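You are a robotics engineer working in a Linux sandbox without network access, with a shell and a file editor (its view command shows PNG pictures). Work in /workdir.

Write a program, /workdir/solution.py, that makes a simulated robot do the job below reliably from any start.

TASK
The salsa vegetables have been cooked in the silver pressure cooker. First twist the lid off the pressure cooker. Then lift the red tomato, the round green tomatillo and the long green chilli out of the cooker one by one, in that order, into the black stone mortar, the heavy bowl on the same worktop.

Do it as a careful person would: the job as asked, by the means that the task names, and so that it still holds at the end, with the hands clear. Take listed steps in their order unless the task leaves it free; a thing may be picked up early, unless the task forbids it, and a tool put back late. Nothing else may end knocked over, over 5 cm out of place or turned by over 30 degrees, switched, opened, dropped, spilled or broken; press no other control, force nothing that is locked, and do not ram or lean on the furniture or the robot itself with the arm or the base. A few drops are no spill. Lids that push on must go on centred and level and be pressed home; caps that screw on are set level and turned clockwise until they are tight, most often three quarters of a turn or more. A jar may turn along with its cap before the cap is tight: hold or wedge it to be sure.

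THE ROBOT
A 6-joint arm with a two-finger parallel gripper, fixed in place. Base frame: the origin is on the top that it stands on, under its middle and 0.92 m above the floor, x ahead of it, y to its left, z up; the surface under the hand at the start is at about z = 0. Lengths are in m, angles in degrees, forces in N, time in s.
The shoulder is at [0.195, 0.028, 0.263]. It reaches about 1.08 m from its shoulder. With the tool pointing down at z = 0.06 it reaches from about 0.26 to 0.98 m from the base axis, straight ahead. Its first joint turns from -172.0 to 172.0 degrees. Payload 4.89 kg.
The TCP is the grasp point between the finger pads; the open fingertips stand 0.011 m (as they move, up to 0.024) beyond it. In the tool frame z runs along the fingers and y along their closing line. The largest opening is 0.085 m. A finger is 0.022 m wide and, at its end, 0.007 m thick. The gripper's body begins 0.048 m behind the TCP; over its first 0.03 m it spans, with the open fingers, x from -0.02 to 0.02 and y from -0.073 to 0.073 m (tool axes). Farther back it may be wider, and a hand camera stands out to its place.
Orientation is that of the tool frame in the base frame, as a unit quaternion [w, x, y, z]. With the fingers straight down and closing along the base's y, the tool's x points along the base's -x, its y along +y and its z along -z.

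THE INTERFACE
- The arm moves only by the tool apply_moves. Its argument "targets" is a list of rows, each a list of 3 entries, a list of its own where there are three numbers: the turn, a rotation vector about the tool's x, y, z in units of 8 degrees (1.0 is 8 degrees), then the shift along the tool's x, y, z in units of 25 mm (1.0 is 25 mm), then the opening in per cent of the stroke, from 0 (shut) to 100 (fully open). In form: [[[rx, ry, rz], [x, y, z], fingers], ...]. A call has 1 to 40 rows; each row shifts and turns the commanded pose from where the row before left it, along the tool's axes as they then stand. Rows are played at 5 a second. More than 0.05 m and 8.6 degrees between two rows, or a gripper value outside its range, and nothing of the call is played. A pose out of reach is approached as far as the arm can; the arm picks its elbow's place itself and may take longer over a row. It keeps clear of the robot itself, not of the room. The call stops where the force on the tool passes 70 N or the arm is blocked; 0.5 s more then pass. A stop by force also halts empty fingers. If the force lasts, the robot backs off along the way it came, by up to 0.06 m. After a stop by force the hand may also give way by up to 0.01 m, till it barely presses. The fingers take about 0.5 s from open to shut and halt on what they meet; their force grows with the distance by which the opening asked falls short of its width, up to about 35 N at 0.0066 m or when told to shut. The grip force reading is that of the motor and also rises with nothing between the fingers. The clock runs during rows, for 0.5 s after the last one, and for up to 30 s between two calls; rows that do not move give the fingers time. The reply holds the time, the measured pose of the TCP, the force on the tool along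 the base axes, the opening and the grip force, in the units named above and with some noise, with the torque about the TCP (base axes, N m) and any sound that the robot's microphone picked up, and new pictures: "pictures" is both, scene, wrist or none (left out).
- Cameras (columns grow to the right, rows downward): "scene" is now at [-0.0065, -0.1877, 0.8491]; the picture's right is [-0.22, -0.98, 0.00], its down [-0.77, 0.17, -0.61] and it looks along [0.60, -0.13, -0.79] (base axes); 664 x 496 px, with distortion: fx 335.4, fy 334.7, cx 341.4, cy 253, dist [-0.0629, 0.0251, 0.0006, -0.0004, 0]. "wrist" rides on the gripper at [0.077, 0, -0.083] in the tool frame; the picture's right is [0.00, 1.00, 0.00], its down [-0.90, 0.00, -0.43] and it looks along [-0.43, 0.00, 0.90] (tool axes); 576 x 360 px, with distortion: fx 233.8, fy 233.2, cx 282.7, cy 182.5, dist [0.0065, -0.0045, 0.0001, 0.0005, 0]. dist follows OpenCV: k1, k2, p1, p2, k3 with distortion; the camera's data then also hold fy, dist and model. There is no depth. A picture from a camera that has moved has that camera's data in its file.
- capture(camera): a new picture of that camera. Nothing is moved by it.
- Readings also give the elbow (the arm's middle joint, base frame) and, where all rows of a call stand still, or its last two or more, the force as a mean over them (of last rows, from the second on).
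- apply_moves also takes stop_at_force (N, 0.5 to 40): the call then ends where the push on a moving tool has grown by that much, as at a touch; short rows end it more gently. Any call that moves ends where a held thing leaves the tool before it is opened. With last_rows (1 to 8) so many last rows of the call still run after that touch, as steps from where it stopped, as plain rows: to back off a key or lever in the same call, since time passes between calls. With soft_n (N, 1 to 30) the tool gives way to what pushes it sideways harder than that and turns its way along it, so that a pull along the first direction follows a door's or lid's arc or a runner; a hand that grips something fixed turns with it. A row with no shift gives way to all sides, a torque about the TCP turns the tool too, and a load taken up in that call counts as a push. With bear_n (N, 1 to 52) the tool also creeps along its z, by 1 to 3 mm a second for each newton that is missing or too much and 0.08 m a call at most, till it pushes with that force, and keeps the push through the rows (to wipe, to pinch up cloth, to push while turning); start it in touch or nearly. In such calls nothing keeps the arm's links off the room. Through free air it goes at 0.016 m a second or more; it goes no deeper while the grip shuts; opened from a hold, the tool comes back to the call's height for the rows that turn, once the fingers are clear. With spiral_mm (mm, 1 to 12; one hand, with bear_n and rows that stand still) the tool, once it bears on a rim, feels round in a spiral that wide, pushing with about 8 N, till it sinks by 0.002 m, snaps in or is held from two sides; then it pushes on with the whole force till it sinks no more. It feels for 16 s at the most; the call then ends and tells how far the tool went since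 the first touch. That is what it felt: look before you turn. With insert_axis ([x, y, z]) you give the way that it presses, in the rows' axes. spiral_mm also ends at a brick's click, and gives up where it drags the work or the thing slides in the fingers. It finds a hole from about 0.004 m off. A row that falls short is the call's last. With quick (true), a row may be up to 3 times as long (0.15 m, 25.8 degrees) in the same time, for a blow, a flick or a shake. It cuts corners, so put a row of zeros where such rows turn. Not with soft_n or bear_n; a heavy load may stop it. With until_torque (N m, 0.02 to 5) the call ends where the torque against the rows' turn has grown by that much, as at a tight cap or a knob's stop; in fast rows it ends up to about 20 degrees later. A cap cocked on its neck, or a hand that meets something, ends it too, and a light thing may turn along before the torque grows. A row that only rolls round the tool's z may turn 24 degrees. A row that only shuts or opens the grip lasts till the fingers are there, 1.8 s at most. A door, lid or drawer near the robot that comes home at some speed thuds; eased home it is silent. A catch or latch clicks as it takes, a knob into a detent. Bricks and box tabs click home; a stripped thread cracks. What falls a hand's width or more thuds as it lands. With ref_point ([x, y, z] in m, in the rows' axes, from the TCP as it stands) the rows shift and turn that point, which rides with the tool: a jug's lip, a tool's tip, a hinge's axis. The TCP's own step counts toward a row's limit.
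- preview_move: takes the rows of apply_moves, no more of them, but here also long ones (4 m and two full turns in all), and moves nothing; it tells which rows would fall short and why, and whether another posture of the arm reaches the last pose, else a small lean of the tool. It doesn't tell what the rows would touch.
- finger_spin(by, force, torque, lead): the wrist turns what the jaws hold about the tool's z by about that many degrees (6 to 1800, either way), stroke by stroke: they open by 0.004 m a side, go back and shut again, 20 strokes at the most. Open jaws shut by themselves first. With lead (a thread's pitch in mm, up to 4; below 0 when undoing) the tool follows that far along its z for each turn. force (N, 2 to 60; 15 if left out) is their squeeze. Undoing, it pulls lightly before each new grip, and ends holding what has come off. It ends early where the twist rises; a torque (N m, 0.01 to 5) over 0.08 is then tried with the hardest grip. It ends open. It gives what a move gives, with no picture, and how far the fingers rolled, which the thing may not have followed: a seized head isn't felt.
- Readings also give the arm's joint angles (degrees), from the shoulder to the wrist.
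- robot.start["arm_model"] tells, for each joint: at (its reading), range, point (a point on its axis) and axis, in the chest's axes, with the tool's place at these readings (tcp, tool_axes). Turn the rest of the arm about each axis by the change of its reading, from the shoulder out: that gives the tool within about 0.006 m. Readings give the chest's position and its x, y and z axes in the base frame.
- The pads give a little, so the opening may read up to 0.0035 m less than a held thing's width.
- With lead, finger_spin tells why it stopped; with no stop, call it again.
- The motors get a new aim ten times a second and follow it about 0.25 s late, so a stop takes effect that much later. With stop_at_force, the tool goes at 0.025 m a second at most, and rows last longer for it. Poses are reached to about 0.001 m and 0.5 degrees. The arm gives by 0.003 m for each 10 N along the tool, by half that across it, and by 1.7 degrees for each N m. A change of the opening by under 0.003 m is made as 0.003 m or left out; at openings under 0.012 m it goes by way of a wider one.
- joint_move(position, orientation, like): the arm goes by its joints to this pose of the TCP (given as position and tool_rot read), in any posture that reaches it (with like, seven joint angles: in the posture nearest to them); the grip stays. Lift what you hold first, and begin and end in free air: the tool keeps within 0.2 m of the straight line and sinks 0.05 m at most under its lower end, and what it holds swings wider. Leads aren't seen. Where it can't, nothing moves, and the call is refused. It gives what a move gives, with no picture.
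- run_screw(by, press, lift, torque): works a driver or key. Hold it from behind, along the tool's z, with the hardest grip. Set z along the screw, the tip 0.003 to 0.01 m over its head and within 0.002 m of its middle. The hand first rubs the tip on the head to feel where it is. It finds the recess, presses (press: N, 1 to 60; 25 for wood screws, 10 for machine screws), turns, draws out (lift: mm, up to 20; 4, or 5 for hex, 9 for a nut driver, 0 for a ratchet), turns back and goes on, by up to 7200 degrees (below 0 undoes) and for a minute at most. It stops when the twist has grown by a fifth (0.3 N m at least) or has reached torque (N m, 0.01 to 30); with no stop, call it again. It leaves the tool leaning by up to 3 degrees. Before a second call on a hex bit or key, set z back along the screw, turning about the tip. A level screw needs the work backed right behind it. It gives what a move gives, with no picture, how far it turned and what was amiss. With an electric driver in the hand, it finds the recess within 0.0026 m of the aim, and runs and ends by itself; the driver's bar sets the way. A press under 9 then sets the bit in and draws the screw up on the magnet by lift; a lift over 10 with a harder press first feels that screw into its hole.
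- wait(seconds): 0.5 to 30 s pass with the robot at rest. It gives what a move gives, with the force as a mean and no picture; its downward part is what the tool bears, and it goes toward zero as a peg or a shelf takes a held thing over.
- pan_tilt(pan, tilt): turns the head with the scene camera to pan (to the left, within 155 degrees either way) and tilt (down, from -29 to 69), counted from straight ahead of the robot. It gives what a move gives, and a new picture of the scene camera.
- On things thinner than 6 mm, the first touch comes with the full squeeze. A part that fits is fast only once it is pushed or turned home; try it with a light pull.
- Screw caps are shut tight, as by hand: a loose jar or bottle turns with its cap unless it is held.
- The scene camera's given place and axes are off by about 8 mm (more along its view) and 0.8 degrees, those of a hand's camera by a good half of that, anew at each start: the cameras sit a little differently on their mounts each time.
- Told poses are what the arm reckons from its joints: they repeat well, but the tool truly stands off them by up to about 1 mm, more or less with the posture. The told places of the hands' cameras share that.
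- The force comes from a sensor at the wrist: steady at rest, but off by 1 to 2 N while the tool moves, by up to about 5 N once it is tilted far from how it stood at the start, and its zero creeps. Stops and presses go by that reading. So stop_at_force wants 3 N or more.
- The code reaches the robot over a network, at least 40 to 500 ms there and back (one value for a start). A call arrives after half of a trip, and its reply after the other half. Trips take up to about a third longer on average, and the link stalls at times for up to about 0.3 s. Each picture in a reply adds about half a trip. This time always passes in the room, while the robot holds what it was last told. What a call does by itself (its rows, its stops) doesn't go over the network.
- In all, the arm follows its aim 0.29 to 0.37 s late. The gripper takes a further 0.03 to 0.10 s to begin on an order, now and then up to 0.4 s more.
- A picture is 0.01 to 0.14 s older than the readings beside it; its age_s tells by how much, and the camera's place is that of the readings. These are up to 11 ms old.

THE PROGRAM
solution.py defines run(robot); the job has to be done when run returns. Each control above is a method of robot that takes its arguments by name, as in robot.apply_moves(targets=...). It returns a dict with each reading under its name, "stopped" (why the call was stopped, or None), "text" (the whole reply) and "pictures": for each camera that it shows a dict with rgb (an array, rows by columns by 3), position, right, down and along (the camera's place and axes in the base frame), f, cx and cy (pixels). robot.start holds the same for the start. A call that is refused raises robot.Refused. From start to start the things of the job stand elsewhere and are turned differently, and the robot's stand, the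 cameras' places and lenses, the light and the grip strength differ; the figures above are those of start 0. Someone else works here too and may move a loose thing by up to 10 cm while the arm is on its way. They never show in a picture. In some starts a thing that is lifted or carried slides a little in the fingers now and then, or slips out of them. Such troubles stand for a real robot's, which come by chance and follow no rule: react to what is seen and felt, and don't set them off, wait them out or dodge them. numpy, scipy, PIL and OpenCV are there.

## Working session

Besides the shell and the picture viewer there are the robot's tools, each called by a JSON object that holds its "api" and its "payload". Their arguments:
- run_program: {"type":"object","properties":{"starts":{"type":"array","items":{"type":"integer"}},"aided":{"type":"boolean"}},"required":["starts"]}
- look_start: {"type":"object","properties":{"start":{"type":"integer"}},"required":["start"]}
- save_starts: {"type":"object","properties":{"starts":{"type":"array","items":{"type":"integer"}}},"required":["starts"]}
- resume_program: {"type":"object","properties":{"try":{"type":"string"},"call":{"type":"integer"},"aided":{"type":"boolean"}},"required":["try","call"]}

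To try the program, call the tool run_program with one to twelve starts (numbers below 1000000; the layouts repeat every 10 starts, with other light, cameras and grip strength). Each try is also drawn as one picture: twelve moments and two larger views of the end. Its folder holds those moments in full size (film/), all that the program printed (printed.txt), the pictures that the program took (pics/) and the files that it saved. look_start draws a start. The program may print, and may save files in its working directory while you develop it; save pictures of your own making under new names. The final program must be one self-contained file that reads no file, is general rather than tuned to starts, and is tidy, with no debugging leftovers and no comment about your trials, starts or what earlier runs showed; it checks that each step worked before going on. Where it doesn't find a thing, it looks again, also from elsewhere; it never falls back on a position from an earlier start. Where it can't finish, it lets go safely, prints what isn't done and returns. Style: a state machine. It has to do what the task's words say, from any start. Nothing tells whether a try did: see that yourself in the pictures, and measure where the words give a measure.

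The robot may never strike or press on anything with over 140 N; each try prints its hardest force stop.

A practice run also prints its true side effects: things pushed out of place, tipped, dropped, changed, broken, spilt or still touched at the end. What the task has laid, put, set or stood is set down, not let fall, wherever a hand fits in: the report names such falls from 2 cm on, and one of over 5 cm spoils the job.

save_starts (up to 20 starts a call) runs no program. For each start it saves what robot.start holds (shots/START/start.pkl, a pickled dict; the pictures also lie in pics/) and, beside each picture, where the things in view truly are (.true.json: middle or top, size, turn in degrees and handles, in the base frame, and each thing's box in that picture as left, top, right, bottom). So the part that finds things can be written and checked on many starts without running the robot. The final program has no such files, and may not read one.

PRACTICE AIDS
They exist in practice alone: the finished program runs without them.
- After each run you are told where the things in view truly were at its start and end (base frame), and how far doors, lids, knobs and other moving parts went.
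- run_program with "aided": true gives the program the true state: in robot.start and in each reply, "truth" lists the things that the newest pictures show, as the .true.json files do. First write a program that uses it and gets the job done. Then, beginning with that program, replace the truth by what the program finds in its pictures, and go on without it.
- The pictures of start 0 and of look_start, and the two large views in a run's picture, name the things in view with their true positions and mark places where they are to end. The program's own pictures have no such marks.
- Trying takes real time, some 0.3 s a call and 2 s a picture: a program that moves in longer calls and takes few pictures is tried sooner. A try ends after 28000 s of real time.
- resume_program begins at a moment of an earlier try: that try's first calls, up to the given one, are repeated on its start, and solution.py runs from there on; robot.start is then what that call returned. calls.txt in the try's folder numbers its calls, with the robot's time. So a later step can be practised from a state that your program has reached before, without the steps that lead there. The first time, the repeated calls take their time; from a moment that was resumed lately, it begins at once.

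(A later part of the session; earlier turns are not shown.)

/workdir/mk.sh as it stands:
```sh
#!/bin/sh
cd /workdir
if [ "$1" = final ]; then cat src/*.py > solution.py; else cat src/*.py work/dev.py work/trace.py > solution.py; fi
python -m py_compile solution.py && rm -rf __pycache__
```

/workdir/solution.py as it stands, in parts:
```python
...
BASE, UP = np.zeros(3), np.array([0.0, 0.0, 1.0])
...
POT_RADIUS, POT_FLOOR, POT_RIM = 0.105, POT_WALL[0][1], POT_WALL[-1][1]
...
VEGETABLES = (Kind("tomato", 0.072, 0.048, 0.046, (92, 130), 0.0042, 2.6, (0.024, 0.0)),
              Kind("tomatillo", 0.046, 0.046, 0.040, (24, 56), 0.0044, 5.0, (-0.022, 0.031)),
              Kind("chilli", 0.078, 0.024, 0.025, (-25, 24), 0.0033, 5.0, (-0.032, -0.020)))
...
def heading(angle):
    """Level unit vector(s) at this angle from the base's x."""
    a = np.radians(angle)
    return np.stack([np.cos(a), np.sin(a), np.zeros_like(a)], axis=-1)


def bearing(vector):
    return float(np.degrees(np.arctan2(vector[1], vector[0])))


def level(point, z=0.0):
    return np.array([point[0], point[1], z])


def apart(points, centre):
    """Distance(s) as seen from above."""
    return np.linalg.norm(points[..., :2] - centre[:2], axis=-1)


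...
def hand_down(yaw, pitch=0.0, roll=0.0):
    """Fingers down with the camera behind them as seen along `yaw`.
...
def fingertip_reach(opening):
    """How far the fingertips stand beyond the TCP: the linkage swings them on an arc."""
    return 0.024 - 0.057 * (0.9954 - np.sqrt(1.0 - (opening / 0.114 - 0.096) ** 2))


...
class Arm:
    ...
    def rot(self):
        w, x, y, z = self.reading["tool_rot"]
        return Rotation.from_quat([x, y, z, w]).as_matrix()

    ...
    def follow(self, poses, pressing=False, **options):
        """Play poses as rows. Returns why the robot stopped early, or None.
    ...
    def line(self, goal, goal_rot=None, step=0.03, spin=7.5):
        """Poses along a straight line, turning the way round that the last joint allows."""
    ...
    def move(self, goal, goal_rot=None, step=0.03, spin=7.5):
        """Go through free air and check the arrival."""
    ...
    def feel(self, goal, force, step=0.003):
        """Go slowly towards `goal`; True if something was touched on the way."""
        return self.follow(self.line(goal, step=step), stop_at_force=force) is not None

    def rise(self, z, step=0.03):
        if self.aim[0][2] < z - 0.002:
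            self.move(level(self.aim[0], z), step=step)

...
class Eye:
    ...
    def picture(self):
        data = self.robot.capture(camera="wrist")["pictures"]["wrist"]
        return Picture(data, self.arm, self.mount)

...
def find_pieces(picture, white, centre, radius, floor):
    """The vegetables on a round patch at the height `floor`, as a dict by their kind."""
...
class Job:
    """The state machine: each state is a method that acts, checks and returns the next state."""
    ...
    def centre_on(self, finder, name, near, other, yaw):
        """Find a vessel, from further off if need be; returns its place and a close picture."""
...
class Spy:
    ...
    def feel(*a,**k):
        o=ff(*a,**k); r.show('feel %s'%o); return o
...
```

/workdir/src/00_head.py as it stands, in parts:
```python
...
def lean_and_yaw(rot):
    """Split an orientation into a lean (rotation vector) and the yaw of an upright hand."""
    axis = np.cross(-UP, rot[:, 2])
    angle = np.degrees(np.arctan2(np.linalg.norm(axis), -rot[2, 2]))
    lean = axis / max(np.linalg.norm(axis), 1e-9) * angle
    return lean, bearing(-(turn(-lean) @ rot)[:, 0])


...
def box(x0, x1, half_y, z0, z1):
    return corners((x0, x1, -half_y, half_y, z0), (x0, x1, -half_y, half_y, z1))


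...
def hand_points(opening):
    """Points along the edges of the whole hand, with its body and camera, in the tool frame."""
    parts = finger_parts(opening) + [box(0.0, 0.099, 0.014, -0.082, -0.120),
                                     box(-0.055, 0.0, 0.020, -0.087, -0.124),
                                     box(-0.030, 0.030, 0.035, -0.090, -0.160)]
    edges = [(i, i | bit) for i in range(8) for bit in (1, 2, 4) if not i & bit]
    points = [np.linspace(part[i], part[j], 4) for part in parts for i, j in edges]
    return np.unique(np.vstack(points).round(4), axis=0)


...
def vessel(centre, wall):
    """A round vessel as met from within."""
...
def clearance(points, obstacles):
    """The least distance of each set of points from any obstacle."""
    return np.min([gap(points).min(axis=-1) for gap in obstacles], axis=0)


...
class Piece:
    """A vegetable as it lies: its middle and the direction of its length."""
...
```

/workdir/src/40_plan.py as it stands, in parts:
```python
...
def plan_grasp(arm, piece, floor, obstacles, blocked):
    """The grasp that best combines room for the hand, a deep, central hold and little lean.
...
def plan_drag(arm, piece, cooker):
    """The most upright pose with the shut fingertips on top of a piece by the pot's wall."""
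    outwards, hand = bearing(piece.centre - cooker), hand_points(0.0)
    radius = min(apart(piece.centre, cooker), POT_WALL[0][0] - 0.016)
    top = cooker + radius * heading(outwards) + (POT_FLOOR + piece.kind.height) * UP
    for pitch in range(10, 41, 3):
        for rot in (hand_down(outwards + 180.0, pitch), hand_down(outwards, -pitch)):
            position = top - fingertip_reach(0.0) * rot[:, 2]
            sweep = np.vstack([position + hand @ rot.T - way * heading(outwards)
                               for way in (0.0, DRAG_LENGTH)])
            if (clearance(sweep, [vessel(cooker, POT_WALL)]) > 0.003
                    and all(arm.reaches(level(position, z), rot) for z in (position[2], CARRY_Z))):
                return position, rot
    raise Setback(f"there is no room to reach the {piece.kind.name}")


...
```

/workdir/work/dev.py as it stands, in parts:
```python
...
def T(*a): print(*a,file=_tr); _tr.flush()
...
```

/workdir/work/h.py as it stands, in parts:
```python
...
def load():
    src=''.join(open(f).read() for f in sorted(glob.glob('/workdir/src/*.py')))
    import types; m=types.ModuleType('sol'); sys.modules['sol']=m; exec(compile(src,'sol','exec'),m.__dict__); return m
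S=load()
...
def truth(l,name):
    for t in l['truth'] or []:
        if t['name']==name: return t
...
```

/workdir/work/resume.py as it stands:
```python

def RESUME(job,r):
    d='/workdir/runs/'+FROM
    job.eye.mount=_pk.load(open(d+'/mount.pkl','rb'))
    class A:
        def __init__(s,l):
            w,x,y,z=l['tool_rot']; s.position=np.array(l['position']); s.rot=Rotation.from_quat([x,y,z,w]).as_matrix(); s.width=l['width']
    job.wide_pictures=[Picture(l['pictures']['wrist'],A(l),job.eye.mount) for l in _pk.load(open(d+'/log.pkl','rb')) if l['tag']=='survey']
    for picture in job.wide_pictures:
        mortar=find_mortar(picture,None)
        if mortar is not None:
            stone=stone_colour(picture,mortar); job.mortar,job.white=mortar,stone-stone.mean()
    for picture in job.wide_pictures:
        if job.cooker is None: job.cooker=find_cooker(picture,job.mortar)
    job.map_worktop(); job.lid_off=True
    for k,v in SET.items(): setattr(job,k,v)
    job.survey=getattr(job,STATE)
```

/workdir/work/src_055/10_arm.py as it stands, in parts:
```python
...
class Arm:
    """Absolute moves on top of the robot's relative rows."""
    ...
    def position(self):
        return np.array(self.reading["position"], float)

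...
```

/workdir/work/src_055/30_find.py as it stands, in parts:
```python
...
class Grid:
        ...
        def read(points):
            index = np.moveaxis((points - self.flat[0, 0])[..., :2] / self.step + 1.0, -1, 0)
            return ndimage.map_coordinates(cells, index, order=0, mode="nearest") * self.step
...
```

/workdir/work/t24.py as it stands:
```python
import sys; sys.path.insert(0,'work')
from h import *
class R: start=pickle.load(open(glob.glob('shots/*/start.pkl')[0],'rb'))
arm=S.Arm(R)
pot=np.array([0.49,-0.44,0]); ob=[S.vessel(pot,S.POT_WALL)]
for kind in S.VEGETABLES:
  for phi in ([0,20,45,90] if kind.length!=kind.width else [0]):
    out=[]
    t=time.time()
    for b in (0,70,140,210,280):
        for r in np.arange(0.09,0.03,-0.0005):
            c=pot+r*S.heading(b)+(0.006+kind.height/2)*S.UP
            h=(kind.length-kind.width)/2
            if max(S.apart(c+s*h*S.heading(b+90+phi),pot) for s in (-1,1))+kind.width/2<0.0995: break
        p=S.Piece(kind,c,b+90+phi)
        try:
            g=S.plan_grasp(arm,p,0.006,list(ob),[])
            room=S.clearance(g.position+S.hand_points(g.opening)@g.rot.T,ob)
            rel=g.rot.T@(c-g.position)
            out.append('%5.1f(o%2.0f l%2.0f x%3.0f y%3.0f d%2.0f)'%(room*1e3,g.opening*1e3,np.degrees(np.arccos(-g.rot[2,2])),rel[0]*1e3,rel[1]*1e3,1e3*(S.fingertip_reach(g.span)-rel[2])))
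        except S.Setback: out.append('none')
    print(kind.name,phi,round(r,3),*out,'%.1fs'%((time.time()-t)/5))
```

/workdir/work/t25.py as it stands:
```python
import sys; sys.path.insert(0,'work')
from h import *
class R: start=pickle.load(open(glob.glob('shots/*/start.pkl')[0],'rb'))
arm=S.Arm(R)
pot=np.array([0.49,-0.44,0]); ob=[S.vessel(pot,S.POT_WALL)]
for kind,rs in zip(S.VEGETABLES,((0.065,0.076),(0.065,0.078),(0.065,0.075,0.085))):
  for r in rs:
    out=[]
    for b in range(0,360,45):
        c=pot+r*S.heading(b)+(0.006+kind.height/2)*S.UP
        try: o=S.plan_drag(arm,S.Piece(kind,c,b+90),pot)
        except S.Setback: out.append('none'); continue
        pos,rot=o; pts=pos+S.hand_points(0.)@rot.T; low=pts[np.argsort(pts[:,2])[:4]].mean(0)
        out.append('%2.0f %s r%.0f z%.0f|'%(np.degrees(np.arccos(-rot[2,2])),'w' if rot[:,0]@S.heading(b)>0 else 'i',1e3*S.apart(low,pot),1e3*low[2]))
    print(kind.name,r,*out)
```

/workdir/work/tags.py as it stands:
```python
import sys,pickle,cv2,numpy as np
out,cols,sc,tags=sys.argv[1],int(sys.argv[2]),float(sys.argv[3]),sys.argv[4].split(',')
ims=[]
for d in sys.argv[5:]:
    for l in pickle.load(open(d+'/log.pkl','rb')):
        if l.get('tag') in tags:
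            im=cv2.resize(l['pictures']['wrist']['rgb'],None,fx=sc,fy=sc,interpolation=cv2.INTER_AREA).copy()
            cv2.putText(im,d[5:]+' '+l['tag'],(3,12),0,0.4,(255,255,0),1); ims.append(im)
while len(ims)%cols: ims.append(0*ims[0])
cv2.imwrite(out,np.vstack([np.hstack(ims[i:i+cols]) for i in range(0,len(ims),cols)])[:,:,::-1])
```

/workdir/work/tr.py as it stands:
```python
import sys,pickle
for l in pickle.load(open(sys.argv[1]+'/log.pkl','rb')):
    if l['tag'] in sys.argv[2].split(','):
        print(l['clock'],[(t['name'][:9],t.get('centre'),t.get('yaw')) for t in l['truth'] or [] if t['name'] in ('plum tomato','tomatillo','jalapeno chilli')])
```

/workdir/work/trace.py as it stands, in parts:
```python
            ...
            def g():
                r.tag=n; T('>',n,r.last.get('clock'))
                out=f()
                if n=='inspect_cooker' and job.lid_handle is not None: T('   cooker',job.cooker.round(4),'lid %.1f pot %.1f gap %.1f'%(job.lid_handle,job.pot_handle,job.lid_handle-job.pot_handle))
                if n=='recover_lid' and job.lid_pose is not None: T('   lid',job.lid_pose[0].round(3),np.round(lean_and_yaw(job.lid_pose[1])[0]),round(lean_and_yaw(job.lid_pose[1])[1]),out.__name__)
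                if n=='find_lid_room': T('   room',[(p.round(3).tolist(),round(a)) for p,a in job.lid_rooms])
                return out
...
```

```bash
cd /workdir; grep -B1 -A1 "bear_n" runs/058_start8/trace.txt | cut -c1-200; sed -n 4,24p runs/058_start8/trace.txt | cut -c1-200; python - <<'E'
import sys; sys.path.insert(0,'work')
from h import *
log=[l for l in pickle.load(open('runs/058_start8/log.pkl','rb')) if l['tag']=='fetch']
ims=[cv2.resize(l['pictures']['wrist']['rgb'][50:200,205:355],None,fx=3,fy=3,interpolation=cv2.INTER_CUBIC) for l in log[:6]]
im=np.vstack([np.hstack(ims[:3]),np.hstack(ims[3:6])])
cv2.imwrite('work/o.png',np.clip(im[...,::-1]*1.6,0,255).astype(np.uint8))
E
```

```text
   feel True 508.3 [0.5644, -0.5249, 0.0563] [-0.4, -0.3, 2.3] 0.0 23.8
     #95 apply rows 24 g 0.0 {'bear_n': 3.0} 514.1 [0.5436, -0.5011, 0.0435] [-0.1, -0.7, 1.7] 0.0 23.9  
     #96 apply rows 16 g 0.0  518.3 [0.543, -0.5013, 0.2605] [-0.7, -0.1, 0.6] 0.0 24.1  
--
   feel True 606.0 [0.5659, -0.5242, 0.0566] [-0.3, -0.7, 1.9] 0.0 21.6
     #123 apply rows 24 g 0.0 {'bear_n': 3.0} 611.8 [0.5453, -0.5011, 0.0435] [0.4, -0.4, 0.8] 0.0 21.9  
     #124 apply rows 16 g 0.0  615.9 [0.5459, -0.5019, 0.2607] [-0.4, -0.2, 0.5] 0.0 22.6  
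--
   feel True 648.4 [0.5636, -0.5236, 0.0562] [0.1, -0.4, 1.3] 0.0 22.0
     #133 apply rows 25 g 0.0 {'bear_n': 3.0} 654.4 [0.5445, -0.5016, 0.0428] [-0.6, -0.5, 1.3] 0.0 22.0  
     #134 apply rows 16 g 0.0  658.6 [0.5451, -0.5009, 0.2592] [-0.6, -0.8, 0.6] 0.0 22.4  
--
   feel True 691.2 [0.564, -0.5241, 0.0562] [0.0, -0.2, 1.3] 0.0 24.1
     #143 apply rows 24 g 0.0 {'bear_n': 3.0} 697.0 [0.5434, -0.5011, 0.0424] [0.5, -0.5, 1.0] 0.0 23.8  
     #144 apply rows 16 g 0.0  701.1 [0.5447, -0.4999, 0.2611] [0.0, -0.6, 0.4] 0.0 24.0  
--
   feel True 788.1 [0.5661, -0.5233, 0.0563] [-0.8, 0.0, 2.4] 0.0 22.0
     #172 apply rows 25 g 0.0 {'bear_n': 3.0} 794.1 [0.5464, -0.5016, 0.0425] [-0.7, -0.5, 0.7] 0.0 21.6  
     #173 apply rows 16 g 0.0  798.2 [0.5461, -0.5023, 0.2598] [-0.4, -0.1, 0.7] 0.0 21.8  
--
   feel True 829.8 [0.5642, -0.5249, 0.0563] [-0.5, -0.2, 1.6] 0.0 23.5
     #181 apply rows 25 g 0.0 {'bear_n': 3.0} 835.7 [0.5447, -0.5024, 0.0426] [0.0, -0.8, 1.0] 0.0 23.9  
     #182 apply rows 16 g 0.0  839.9 [0.544, -0.5026, 0.2609] [-0.6, -0.7, 0.3] 0.0 23.8  
--
   feel True 906.2 [0.5638, -0.5236, 0.0561] [-0.4, -0.7, 1.4] 0.0 24.5
     #203 apply rows 25 g 0.0 {'bear_n': 3.0} 912.2 [0.5449, -0.5021, 0.0423] [-0.3, -0.5, 0.9] 0.0 23.7  
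     #204 apply rows 16 g 0.0  916.4 [0.5449, -0.5023, 0.2597] [-0.3, -0.4, 0.2] 0.0 23.9  
--
   feel True 947.8 [0.5638, -0.5251, 0.0563] [-1.1, 0.8, 3.2] 0.0 22.6
     #212 apply rows 25 g 0.0 {'bear_n': 3.0} 953.7 [0.5442, -0.5033, 0.0419] [0.0, -0.6, 0.4] 0.0 22.3  
     #213 apply rows 16 g 0.0  957.9 [0.5441, -0.5028, 0.2596] [0.5, -0.5, 0.3] 0.0 22.4  
    plan_grasp ('tomato', [0.4652, -0.5198, 0.029], 128, [0.4723, -0.5134, 0.0296], [[-30.0, 27.0, 0.0], 40.0], 0.085, 0.0074)
     #4 apply rows 18 g 85.0  239.1 [0.472, -0.5132, 0.3004] [1.0, -1.1, -0.3] 0.085 0.0  
     #5 apply rows 3 g 85.0  240.7 [0.4723, -0.5132, 0.2601] [0.7, -0.9, -0.1] 0.085 0.0  
     #6 apply rows 40 g 85.0 {'stop_at_force': 6.0} 249.6 [0.4717, -0.5131, 0.0608] [0.7, -1.2, 0.3] 0.085 0.1  
     #7 apply rows 4 g 85.0 {'stop_at_force': 6.0} 251.4 [0.4715, -0.5132, 0.041] [0.2, -1.4, 0.5] 0.085 0.0  
   feel False 251.4 [0.4715, -0.5132, 0.041] [0.2, -1.4, 0.5] 0.085 0.0
     #8 apply rows 6 g 85.0 {'stop_at_force': 4.0} 253.2 [0.4739, -0.5158, 0.0425] [0.2, -0.2, -0.1] 0.085 0.0 stopped in row 6: the arm was blocked (forear 
   feel True 253.2 [0.4739, -0.5158, 0.0425] [0.2, -0.2, -0.1] 0.085 0.0
> withdraw 253.2
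     #9 apply rows 16 g 85.0  257.4 [0.4729, -0.516, 0.2583] [0.4, -1.0, -0.4] 0.085 0.1  
> check_mortar 257.4
     #10 apply rows 4 g 85.0  259.2 [0.4725, -0.5168, 0.3283] [0.8, -1.2, -0.6] 0.085 0.1  
     #11 apply rows 2 g 85.0  260.5 [0.4745, -0.5161, 0.3302] [-0.2, -1.4, -0.3] 0.085 0.1  
     #12 apply rows 26 g 85.0  266.6 [0.8426, 0.1343, 0.3576] [0.0, -0.8, -0.2] 0.085 0.1  
     #14 apply rows 8 g 85.0  270.1 [0.8451, 0.1726, 0.3519] [0.0, -1.1, 0.4] 0.085 0.0  
> fetch 270.1
     #16 apply rows 26 g 85.0  276.8 [0.5621, -0.5104, 0.3521] [0.6, -0.4, -0.2] 0.085 0.0  
    plan_grasp ('tomato', [0.4699, -0.5246, 0.029], 133, [0.4764, -0.5175, 0.0296], [[-32.0, 25.0, 0.0], -134.0], 0.085, 0.0072)
     #18 apply rows 20 g 85.0  282.9 [0.4771, -0.5181, 0.2998] [1.0, -1.5, -0.4] 0.085 0.0  
     #19 apply rows 3 g 85.0  284.5 [0.4776, -0.5182, 0.2603] [0.4, -0.9, 0.0] 0.085 0.2  
     #20 apply rows 40 g 85.0 {'stop_at_force': 6.0} 293.5 [0.4767, -0.5183, 0.0607] [0.6, -1.2, -0.1] 0.085 0.1  
```

View /workdir/work/o.png

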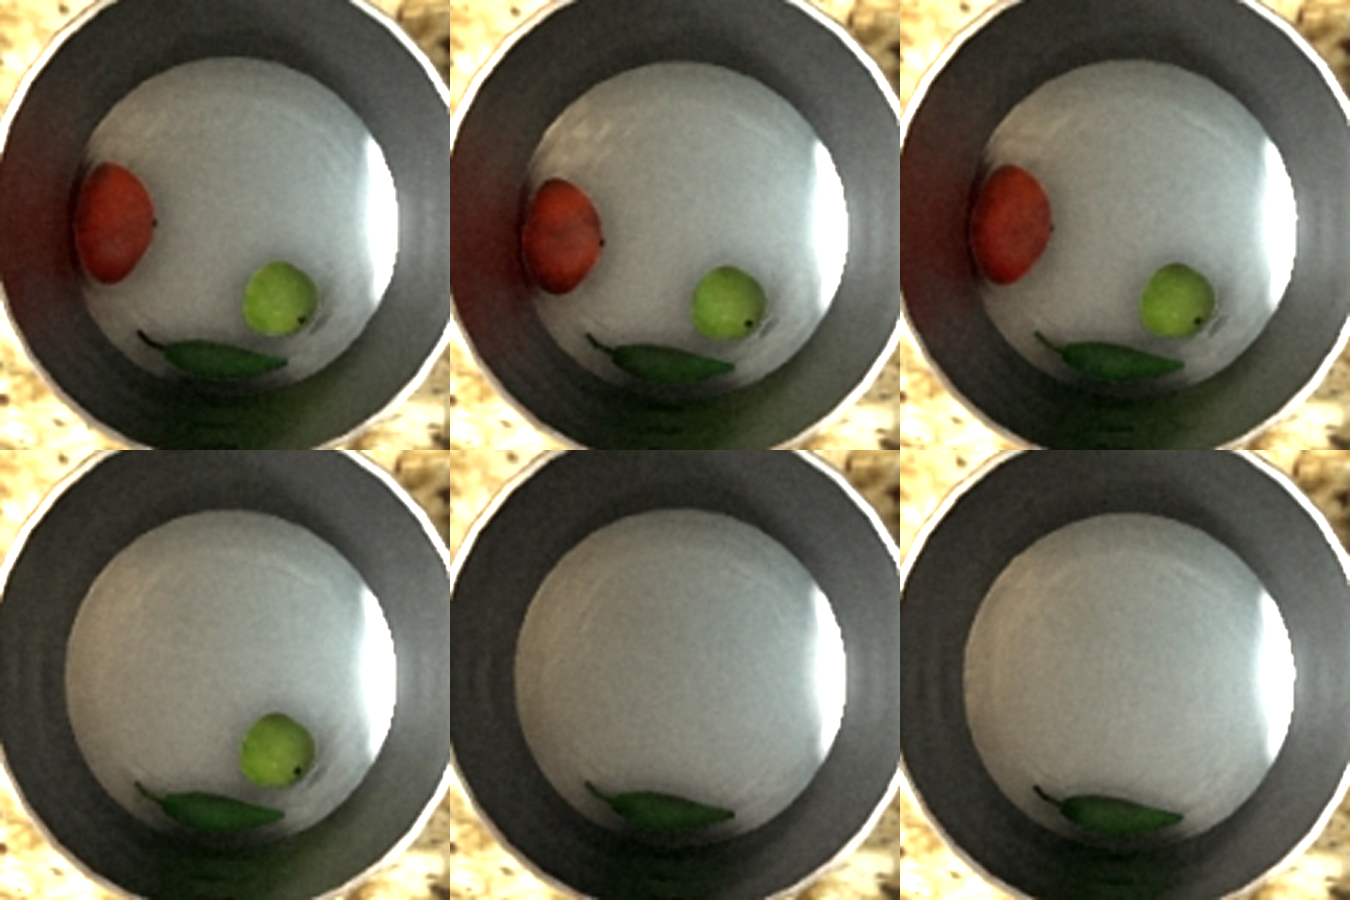

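```bash
cd /workdir; grep -n " 458.5 s\| 466.5 s\| 464\| 465" runs/058_start8/calls.txt | head; cat > work/e17.py <<'E'
def exp(job):
    arm=job.arm; r=job.robot; kind=VEGETABLES[2]
    def see(tag):
        r.tag='exp'; job.eye.picture(); t=r.truth['jalapeno chilli']
        tip=arm.position+fingertip_reach(arm.width)*arm.rot[:,2]
        print(tag,'tip r %.4f z %.4f'%(apart(tip,job.cooker),tip[2]),arm.force,'chilli r %.4f'%apart(np.array(t['centre']),job.cooker),t['centre'],t['yaw'])
    job.cooker,picture=job.centre_on(find_open_pot,'pot',job.cooker,job.mortar,bearing(job.cooker))
    piece=find_pieces(picture,job.white,job.cooker,0.1,POT_FLOOR)[kind]
    b=bearing(piece.centre-job.cooker); rot=hand_down(b+180,22); top=level(piece.centre,0.031)+0.003*heading(b); position=top-0.024*rot[:,2]
    arm.grip=0.; arm.move(level(position,0.3),rot); arm.feel(position+0.012*UP,6.,step=0.005); see('above')
    arm.feel(position-0.01*UP,3.,step=0.001); see('touch')
    for i in range(7):
        arm.follow(arm.line(arm.aim[0]-0.006*heading(b),step=0.0015),bear_n=3.0); see('drag')
    arm.rise(0.09,step=0.01); see('up'); arm.rise(0.3); see('up')
Job.exp=exp
E
./mk.sh; (cat work/resume.py work/e17.py; echo "FROM='055_start8'; STATE='exp'; SET={}") >> solution.py; sed -n 172,182p runs/058_start8/calls.txt
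```

```text
174:174 458.5 s apply_moves
176:176 465.2 s apply_moves
177:177 466.5 s apply_moves
172 452.9 s apply_moves
173 455.4 s apply_moves
174 458.5 s apply_moves
175 458.9 s capture
176 465.2 s apply_moves
177 466.5 s apply_moves
178 466.9 s capture
179 473.1 s apply_moves
180 474.5 s apply_moves
181 474.8 s capture
182 477.6 s apply_moves
```

{"api": "resume_program", "payload": {"try": "058_start8", "call": 175, "aided": true}}

```text
start 8: the program ran to its end; ended at 513 s after 27 calls; force stops 0; side effects: none; picture: runs/059_start8/film.png
truly, at the start (base frame, m): pressure cooker middle [0.569, -0.527, 0.075], turned 45.0 degrees; lava stone mortar middle [0.806, 0.127, 0.05], turned 45.0 degrees; stone pestle middle [0.665, 0.17, 0.052], turned 45.0 degrees
truly, at the end (base frame, m): pressure cooker middle [0.57, -0.528, 0.075], turned 44.0 degrees; tomatillo middle [0.568, -0.477, 0.027], turned 36.0 degrees; jalapeno chilli middle [0.572, -0.53, 0.019], turned 30.0 degrees; pressure cooker lid middle [0.677, -0.242, 0.028], turned 74.0 degrees; paper towel roll middle [0.945, -0.433, 0.143], turned 45.0 degrees
truly, parts that move: tortilla press lid turns from 0 (shut) to 112 (open) degrees: 112 at the start, 112 to 112 on the way, 112 at the end
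above tip r 0.0793 z 0.0444 [-0.3 -0.4  0.9] chilli r 0.0781 [0.572, -0.53, 0.019] 30.0
touch tip r 0.0793 z 0.0349 [-0.7  0.3  1.9] chilli r 0.0781 [0.572, -0.53, 0.019] 30.0
drag tip r 0.0740 z 0.0331 [-0.5 -0.5  0.5] chilli r 0.0781 [0.572, -0.53, 0.019] 30.0
drag tip r 0.0700 z 0.0310 [-0.5  0.4  2.2] chilli r 0.0781 [0.572, -0.53, 0.018] 30.0
drag tip r 0.0639 z 0.0288 [ 0.1 -0.8  1. ] chilli r 0.0781 [0.572, -0.53, 0.019] 30.0
drag tip r 0.0590 z 0.0266 [-0.2 -0.6  1. ] chilli r 0.0781 [0.572, -0.53, 0.019] 30.0
drag tip r 0.0538 z 0.0239 [-0.3 -0.4  1.7] chilli r 0.0781 [0.572, -0.53, 0.019] 30.0
drag tip r 0.0498 z 0.0218 [-0.5 -0.2  1.7] chilli r 0.0781 [0.572, -0.53, 0.019] 30.0
drag tip r 0.0438 z 0.0193 [ 0.  -0.3  1.5] chilli r 0.0781 [0.572, -0.53, 0.019] 30.0
up tip r 0.0444 z 0.0679 [-0.4  0.   0.5] chilli r 0.0781 [0.572, -0.53, 0.019] 30.0
up tip r 0.0451 z 0.2777 [-0.2 -0.5  0.8] chilli r 0.0781 [0.572, -0.53, 0.019] 30.0
Done: the lid is off and the tomato, tomatillo and chilli are in the mortar.
```

```bash
cd /workdir; python work/tags.py work/o.png 4 0.7 exp runs/059_start8
```

```text
(no output)
```

View /workdir/work/o.png

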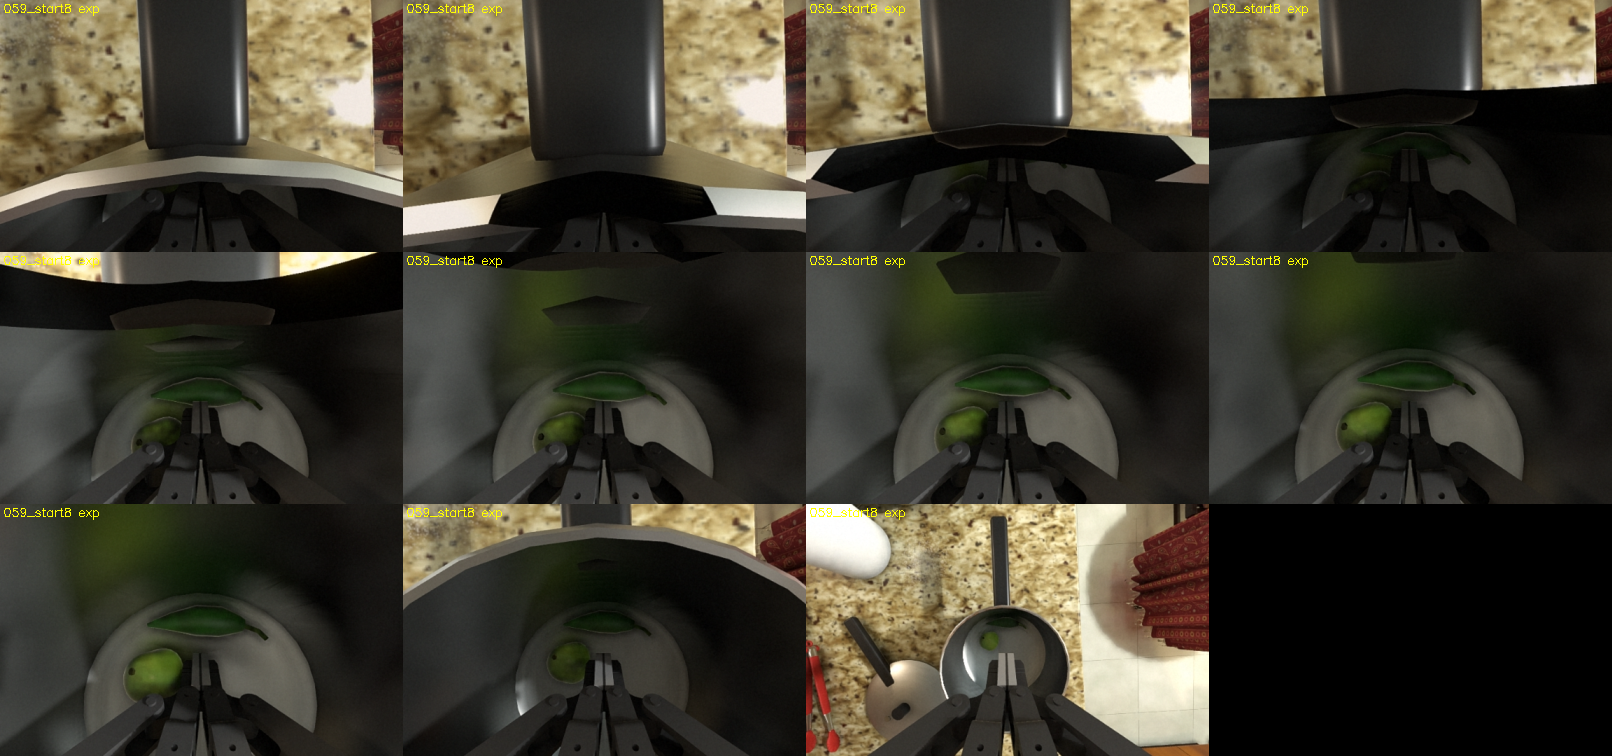

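```bash
cd /workdir; python - <<'E'
p='src/00_head.py'; s=open(p).read()
s=s.replace('''box(-0.030, 0.030, 0.035, -0.090, -0.160)]''','''box(-0.030, 0.030, 0.035, -0.090, -0.220)]''')
s=s.replace('''    points = [np.linspace(part[i], part[j], 4) for part in parts for i, j in edges]
''','''    points = [np.linspace(part[i], part[j], 2 + int(np.linalg.norm(part[j] - part[i]) / 0.008))
              for part in parts for i, j in edges]
''')
open(p,'w').write(s)
E
python work/t24.py; python work/t25.py; python -c "
import sys; sys.path.insert(0,'work')
from h import *
print(len(S.hand_points(0.05)))"
```

```text
tomato 0 0.074   3.3(o85 l35 x -7 y  0 d14)   3.3(o85 l35 x -7 y  0 d14)   3.3(o85 l35 x -7 y  0 d14)   3.3(o85 l35 x -7 y -0 d14)   3.3(o85 l35 x -7 y  0 d14) 0.6s
tomato 20 0.07   4.6(o85 l40 x -0 y  0 d 4)   4.6(o85 l40 x -0 y -0 d 4)   4.6(o85 l40 x -0 y -0 d 4)   4.6(o85 l40 x  0 y -0 d 4)   4.6(o85 l40 x  0 y  0 d 4) 0.6s
tomato 45 0.066   7.0(o74 l38 x -0 y  0 d11)   7.0(o74 l38 x -0 y -0 d11)   5.9(o70 l38 x  0 y  0 d 7)   7.0(o74 l38 x -0 y  0 d11)   7.0(o74 l38 x  0 y -0 d11) 0.6s
tomato 90 0.063   8.2(o65 l20 x  0 y  0 d14)   7.9(o65 l20 x  0 y  0 d14)   7.9(o65 l20 x -0 y  0 d14)   7.9(o65 l20 x -0 y -0 d14)   7.9(o65 l20 x -0 y -0 d14) 0.6s
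tomatillo 0 0.076   7.0(o63 l25 x -7 y  0 d12)   7.7(o63 l30 x -7 y -0 d11)   7.7(o63 l30 x -7 y  0 d11)   7.7(o63 l30 x -7 y  0 d11)   7.0(o63 l25 x -7 y  0 d12) 1.1s
chilli 0 0.083  -3.0(o46 l38 x  7 y  0 d-8)  -3.0(o46 l38 x  7 y  0 d-8)  -3.0(o46 l38 x  7 y -0 d-8)  -3.0(o46 l38 x  7 y -0 d-8)  -3.0(o46 l38 x  7 y  0 d-8) 0.4s
chilli 20 0.074   5.4(o46 l40 x -0 y  0 d-2)   5.4(o46 l40 x  0 y  0 d-2)   5.4(o46 l40 x  0 y -0 d-2)   5.4(o46 l40 x  0 y  0 d-2)   5.4(o46 l40 x  0 y  0 d-2) 0.5s
chilli 45 0.066   7.0(o42 l23 x  0 y -0 d 5)   7.0(o42 l23 x -0 y  0 d 5)   7.0(o42 l23 x  0 y  0 d 5)   7.0(o42 l23 x  0 y  0 d 5)   7.0(o42 l23 x -0 y  0 d 5) 0.5s
chilli 90 0.06  10.9(o38 l15 x  0 y  0 d 9)  10.4(o38 l15 x -0 y  0 d 9)  10.9(o38 l15 x -0 y  0 d 9)  10.4(o38 l15 x -0 y -0 d 9)  10.9(o38 l15 x  0 y  0 d 9) 0.5s
tomato 0.065 10 w r56 z50| 10 w r56 z50| 10 w r56 z50| 10 w r56 z50| 10 w r56 z50| 10 w r56 z50| 10 w r56 z50| 10 w r56 z50|
tomato 0.076 13 w r67 z50| 13 w r67 z50| 13 w r67 z50| 13 w r67 z50| 13 w r67 z50| 13 w r67 z50| 13 w r67 z50| 13 w r67 z50|
tomatillo 0.065 10 w r56 z44| 10 w r56 z44| 10 w r56 z44| 10 w r56 z44| 10 w r56 z44| 10 w r56 z44| 10 w r56 z44| 10 w r56 z44|
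tomatillo 0.078 16 w r69 z43| 16 w r69 z43| 16 w r69 z43| 16 w r69 z43| 16 w r69 z43| 16 w r69 z43| 16 w r69 z43| 16 w r69 z43|
chilli 0.065 19 w r56 z28| 19 w r56 z28| 19 w r56 z28| 19 w r56 z28| 19 w r56 z28| 19 w r56 z28| 19 w r56 z28| 19 w r56 z28|
chilli 0.075 22 w r67 z28| 22 w r67 z28| 22 w r67 z28| 22 w r67 z28| 22 w r67 z28| 22 w r67 z28| 22 w r67 z28| 22 w r67 z28|
chilli 0.085 19 i r75 z28| 19 i r75 z28| 19 i r75 z28| 19 i r75 z28| 19 i r75 z28| 19 i r75 z28| 19 i r75 z28| 19 i r75 z28|
740
```

```bash
cd /workdir; sed -i 's/box(0.0, 0.099, 0.014, -0.082, -0.120)/box(0.0, 0.101, 0.014, -0.075, -0.120)/' src/00_head.py; python work/t24.py; python work/t25.py; cat > work/t26.py <<'E'
import sys; sys.path.insert(0,'work')
from h import *
class R: start=pickle.load(open(glob.glob('shots/*/start.pkl')[0],'rb'))
arm=S.Arm(R); K=S.VEGETABLES
for pot,ps in (([0.4815,-0.4385],[([0.4494,-0.4076],47),([0.4837,-0.4434],96),([0.5094,-0.4747],55)]),([0.5176,-0.4715],[([0.4862,-0.4405],47),([0.5203,-0.4768],96),([0.544,-0.5103],53)]),([0.4455,-0.4055],[([0.4143,-0.3749],49),([0.4492,-0.4099],96),([0.4745,-0.443],55)])):
    pot=S.level(pot); P=[S.Piece(k,S.level(c,0.006+k.height/2),a) for k,(c,a) in zip(K,ps)]
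    for i,p in enumerate(P):
        ob=[S.vessel(pot,S.POT_WALL)]+[q.obstacle for q in P[i+1:]]
        t=time.time(); g=S.plan_grasp(arm,p,0.006,ob,[])
        print(p.kind.name,g.position.round(4),np.round(S.lean_and_yaw(g.rot)[0]),round(S.lean_and_yaw(g.rot)[1]),g.opening,(g.rot.T@(p.centre-g.position)).round(4),round(S.clearance(g.position+S.hand_points(g.opening)@g.rot.T,ob),4),round(time.time()-t,1))
E
python work/t26.py
```

```text
tomato 0 0.074   3.3(o85 l35 x -7 y  0 d14)   3.3(o85 l35 x -7 y  0 d14)   3.3(o85 l35 x -7 y  0 d14)   3.3(o85 l35 x -7 y -0 d14)   3.3(o85 l35 x -7 y  0 d14) 0.6s
tomato 20 0.07   4.6(o85 l40 x -0 y  0 d 4)   4.6(o85 l40 x -0 y -0 d 4)   4.6(o85 l40 x -0 y -0 d 4)   4.6(o85 l40 x  0 y -0 d 4)   4.6(o85 l40 x  0 y  0 d 4) 0.6s
tomato 45 0.066   7.0(o74 l38 x -0 y  0 d11)   7.0(o74 l38 x -0 y -0 d11)   5.8(o70 l38 x  0 y  0 d 7)   7.0(o74 l38 x -0 y  0 d11)   7.0(o74 l38 x  0 y -0 d11) 0.6s
tomato 90 0.063   8.2(o65 l20 x  0 y  0 d14)   7.9(o65 l20 x  0 y  0 d14)   7.9(o65 l20 x -0 y  0 d14)   7.9(o65 l20 x -0 y -0 d14)   7.9(o65 l20 x -0 y -0 d14) 0.5s
tomatillo 0 0.076   7.0(o63 l25 x -7 y  0 d12)   7.7(o63 l30 x -7 y -0 d11)   7.7(o63 l30 x -7 y  0 d11)   7.7(o63 l30 x -7 y  0 d11)   7.0(o63 l25 x -7 y  0 d12) 1.1s
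chilli 0 0.083  -3.0(o46 l38 x  7 y  0 d-8)  -3.0(o46 l38 x  7 y  0 d-8)  -3.0(o46 l38 x  7 y -0 d-8)  -3.0(o46 l38 x  7 y -0 d-8)  -3.0(o46 l38 x  7 y  0 d-8) 0.5s
chilli 20 0.074   5.4(o46 l40 x -0 y  0 d-2)   5.4(o46 l40 x  0 y  0 d-2)   5.4(o46 l40 x  0 y -0 d-2)   5.4(o46 l40 x  0 y  0 d-2)   5.4(o46 l40 x  0 y  0 d-2) 0.5s
chilli 45 0.066   7.0(o42 l23 x  0 y -0 d 5)   7.0(o42 l23 x -0 y  0 d 5)   7.0(o42 l23 x  0 y  0 d 5)   7.0(o42 l23 x  0 y  0 d 5)   7.0(o42 l23 x -0 y  0 d 5) 0.5s
chilli 90 0.06  10.9(o38 l15 x  0 y  0 d 9)  10.4(o38 l15 x -0 y  0 d 9)  10.9(o38 l15 x -0 y  0 d 9)  10.4(o38 l15 x -0 y -0 d 9)  10.9(o38 l15 x  0 y  0 d 9) 0.5s
tomato 0.065 10 w r56 z50| 10 w r56 z50| 10 w r56 z50| 10 w r56 z50| 10 w r56 z50| 10 w r56 z50| 10 w r56 z50| 10 w r56 z50|
tomato 0.076 13 w r67 z50| 13 w r67 z50| 13 w r67 z50| 13 w r67 z50| 13 w r67 z50| 13 w r67 z50| 13 w r67 z50| 13 w r67 z50|
tomatillo 0.065 10 i r56 z44| 10 i r56 z44| 10 i r56 z44| 10 i r56 z44| 10 i r56 z44| 10 i r56 z44| 10 i r56 z44| 10 i r56 z44|
tomatillo 0.078 16 w r69 z43| 16 w r69 z43| 16 w r69 z43| 16 w r69 z43| 16 w r69 z43| 16 w r69 z43| 16 w r69 z43| 16 w r69 z43|
chilli 0.065 25 w r57 z27| 25 w r57 z27| 25 w r57 z27| 25 w r57 z27| 25 w r57 z27| 25 w r57 z27| 25 w r57 z27| 25 w r57 z27|
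chilli 0.075 28 w r67 z27| 28 w r67 z27| 28 w r67 z27| 28 w r67 z27| 28 w r67 z27| 28 w r67 z27| 28 w r67 z27| 28 w r67 z27|
chilli 0.085 19 i r75 z28| 19 i r75 z28| 19 i r75 z28| 19 i r75 z28| 19 i r75 z28| 19 i r75 z28| 19 i r75 z28| 19 i r75 z28|
tomato [ 0.4496 -0.4078  0.0304] [ 7.  7. -0.] 137 0.085 [0.     0.     0.0014] 0.0079 1.2
tomatillo [ 0.4841 -0.4439  0.0335] [ 4.  3. -0.] -54 0.0629 [0.     0.     0.0075] 0.0095 1.7
chilli [ 0.5058 -0.4721  0.0351] [ -9. -12.   0.] -125 0.0376 [0.     0.     0.0172] 0.0065 0.5
tomato [ 0.4864 -0.4407  0.0304] [ 7.  7. -0.] 137 0.085 [0.     0.     0.0014] 0.0077 1.2
tomatillo [ 0.5207 -0.4773  0.0335] [ 4.  3. -0.] -54 0.0629 [0.     0.     0.0075] 0.0112 2.0
chilli [ 0.5404 -0.5076  0.0351] [ -9. -12.   0.] -127 0.0376 [-0.      0.      0.0172] 0.0075 0.5
tomato [ 0.4145 -0.3751  0.0304] [ 7.  8. -0.] 139 0.085 [0.     0.     0.0014] 0.0069 1.3
tomatillo [ 0.4496 -0.4104  0.0335] [ 4.  3. -0.] -54 0.0629 [0.     0.     0.0075] 0.0109 1.9
chilli [ 0.4709 -0.4404  0.0351] [ -9. -12.   0.] -125 0.0376 [0.     0.     0.0172] 0.0063 0.5
```

```bash
cd /workdir; sed -i 's/POT_WALL)\]) > 0.003/POT_WALL)]) > 0.004/' src/40_plan.py; python work/t25.py | tail -3;  ./mk.sh; (cat work/resume.py; echo "FROM='055_start8'; STATE='fetch'; SET={}") >> solution.py
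```

```text
chilli 0.065 25 w r57 z27| 25 w r57 z27| 25 w r57 z27| 25 w r57 z27| 25 w r57 z27| 25 w r57 z27| 25 w r57 z27| 25 w r57 z27|
chilli 0.075 28 w r67 z27| 28 w r67 z27| 28 w r67 z27| 28 w r67 z27| 28 w r67 z27| 28 w r67 z27| 28 w r67 z27| 28 w r67 z27|
chilli 0.085 31 w r76 z26| 31 w r76 z26| 31 w r76 z26| 31 w r76 z26| 31 w r76 z26| 31 w r76 z26| 31 w r76 z26| 31 w r76 z26|
```

{"api": "resume_program", "payload": {"try": "055_start8", "call": 96, "aided": true}}

```text
start 8: the program ran to its end; ended at 387 s after 68 calls; force stops 0; side effects: plum tomato on the floor; plum tomato was dropped, not set down; picture: runs/060_start8/film.png
truly, at the start (base frame, m): pressure cooker middle [0.569, -0.527, 0.075], turned 45.0 degrees; lava stone mortar middle [0.806, 0.127, 0.05], turned 45.0 degrees; stone pestle middle [0.665, 0.17, 0.052], turned 45.0 degrees
truly, at the end (base frame, m): pressure cooker middle [0.568, -0.527, 0.075], turned 44.0 degrees; lava stone mortar middle [0.806, 0.127, 0.05], turned 45.0 degrees; tomatillo middle [0.565, -0.478, 0.027], turned 39.0 degrees; jalapeno chilli middle [0.571, -0.529, 0.019], turned 30.0 degrees; clay casserole middle [0.725, 0.357, 0.022], turned 135.0 degrees; stone pestle middle [0.665, 0.17, 0.052], turned 45.0 degrees; tortilla press lid middle [0.921, -0.026, 0.143], turned to 112.0 degrees (shut 0.0, open 112.0); serrano chilli middle [0.977, 0.155, 0.008], turned 61.0 degrees; clay salsa dish middle [0.559, 0.375, 0.021], turned 45.0 degrees; serrano chilli middle [1.0, 0.131, 0.008], turned 53.0 degrees
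truly, parts that move: tortilla press lid turns from 0 (shut) to 112 (open) degrees: 112 at the start, 112 to 112 on the way, 112 at the end; tortilla press lever turns from 0 (shut) to 135 (open) degrees: 135 at the start, 135 to 135 on the way, 135 at the end
Setback in 'fetch': the load slipped out of the fingers.
Stopped, because the tomato is not to be found. Not done: put the tomato into the mortar, put the tomatillo into the mortar, put the chilli into the mortar.
```

```bash
cd /workdir; grep -v "#" runs/060_start8/trace.txt | cut -c1-220; grep "bear_n\|blocked" runs/060_start8/trace.txt; python work/tr.py runs/060_start8 fetch
```

```text
> fetch 225.0
    plan_grasp ('tomato', [0.4653, -0.52, 0.029], 128, [0.4722, -0.5139, 0.0299], [[-26.0, 24.0, 0.0], -140.0], 0.085, 0.0064)
   feel False 253.2 [0.4726, -0.514, 0.0429] [0.6, -1.0, 0.0] 0.085 0.0
   feel False 255.6 [0.4723, -0.514, 0.0308] [0.8, -0.7, 0.3] 0.085 0.0
   grip None 266.8 [0.4728, -0.5137, 0.0306] [1.0, 0.3, 1.1] 0.064 3.8
> withdraw 283.2
> check_mortar 283.2
> fetch 293.4
> search_worktop 303.4
233.8 [('plum toma', [0.466, -0.518, 0.03], -42.0), ('tomatillo', [0.566, -0.478, 0.027], 39.0), ('jalapeno ', [0.571, -0.529, 0.019], 30.0)]
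300.3 [('tomatillo', [0.565, -0.478, 0.027], 39.0), ('jalapeno ', [0.571, -0.529, 0.019], 30.0)]
303.4 [('tomatillo', [0.565, -0.478, 0.027], 39.0), ('jalapeno ', [0.571, -0.529, 0.019], 30.0)]
```

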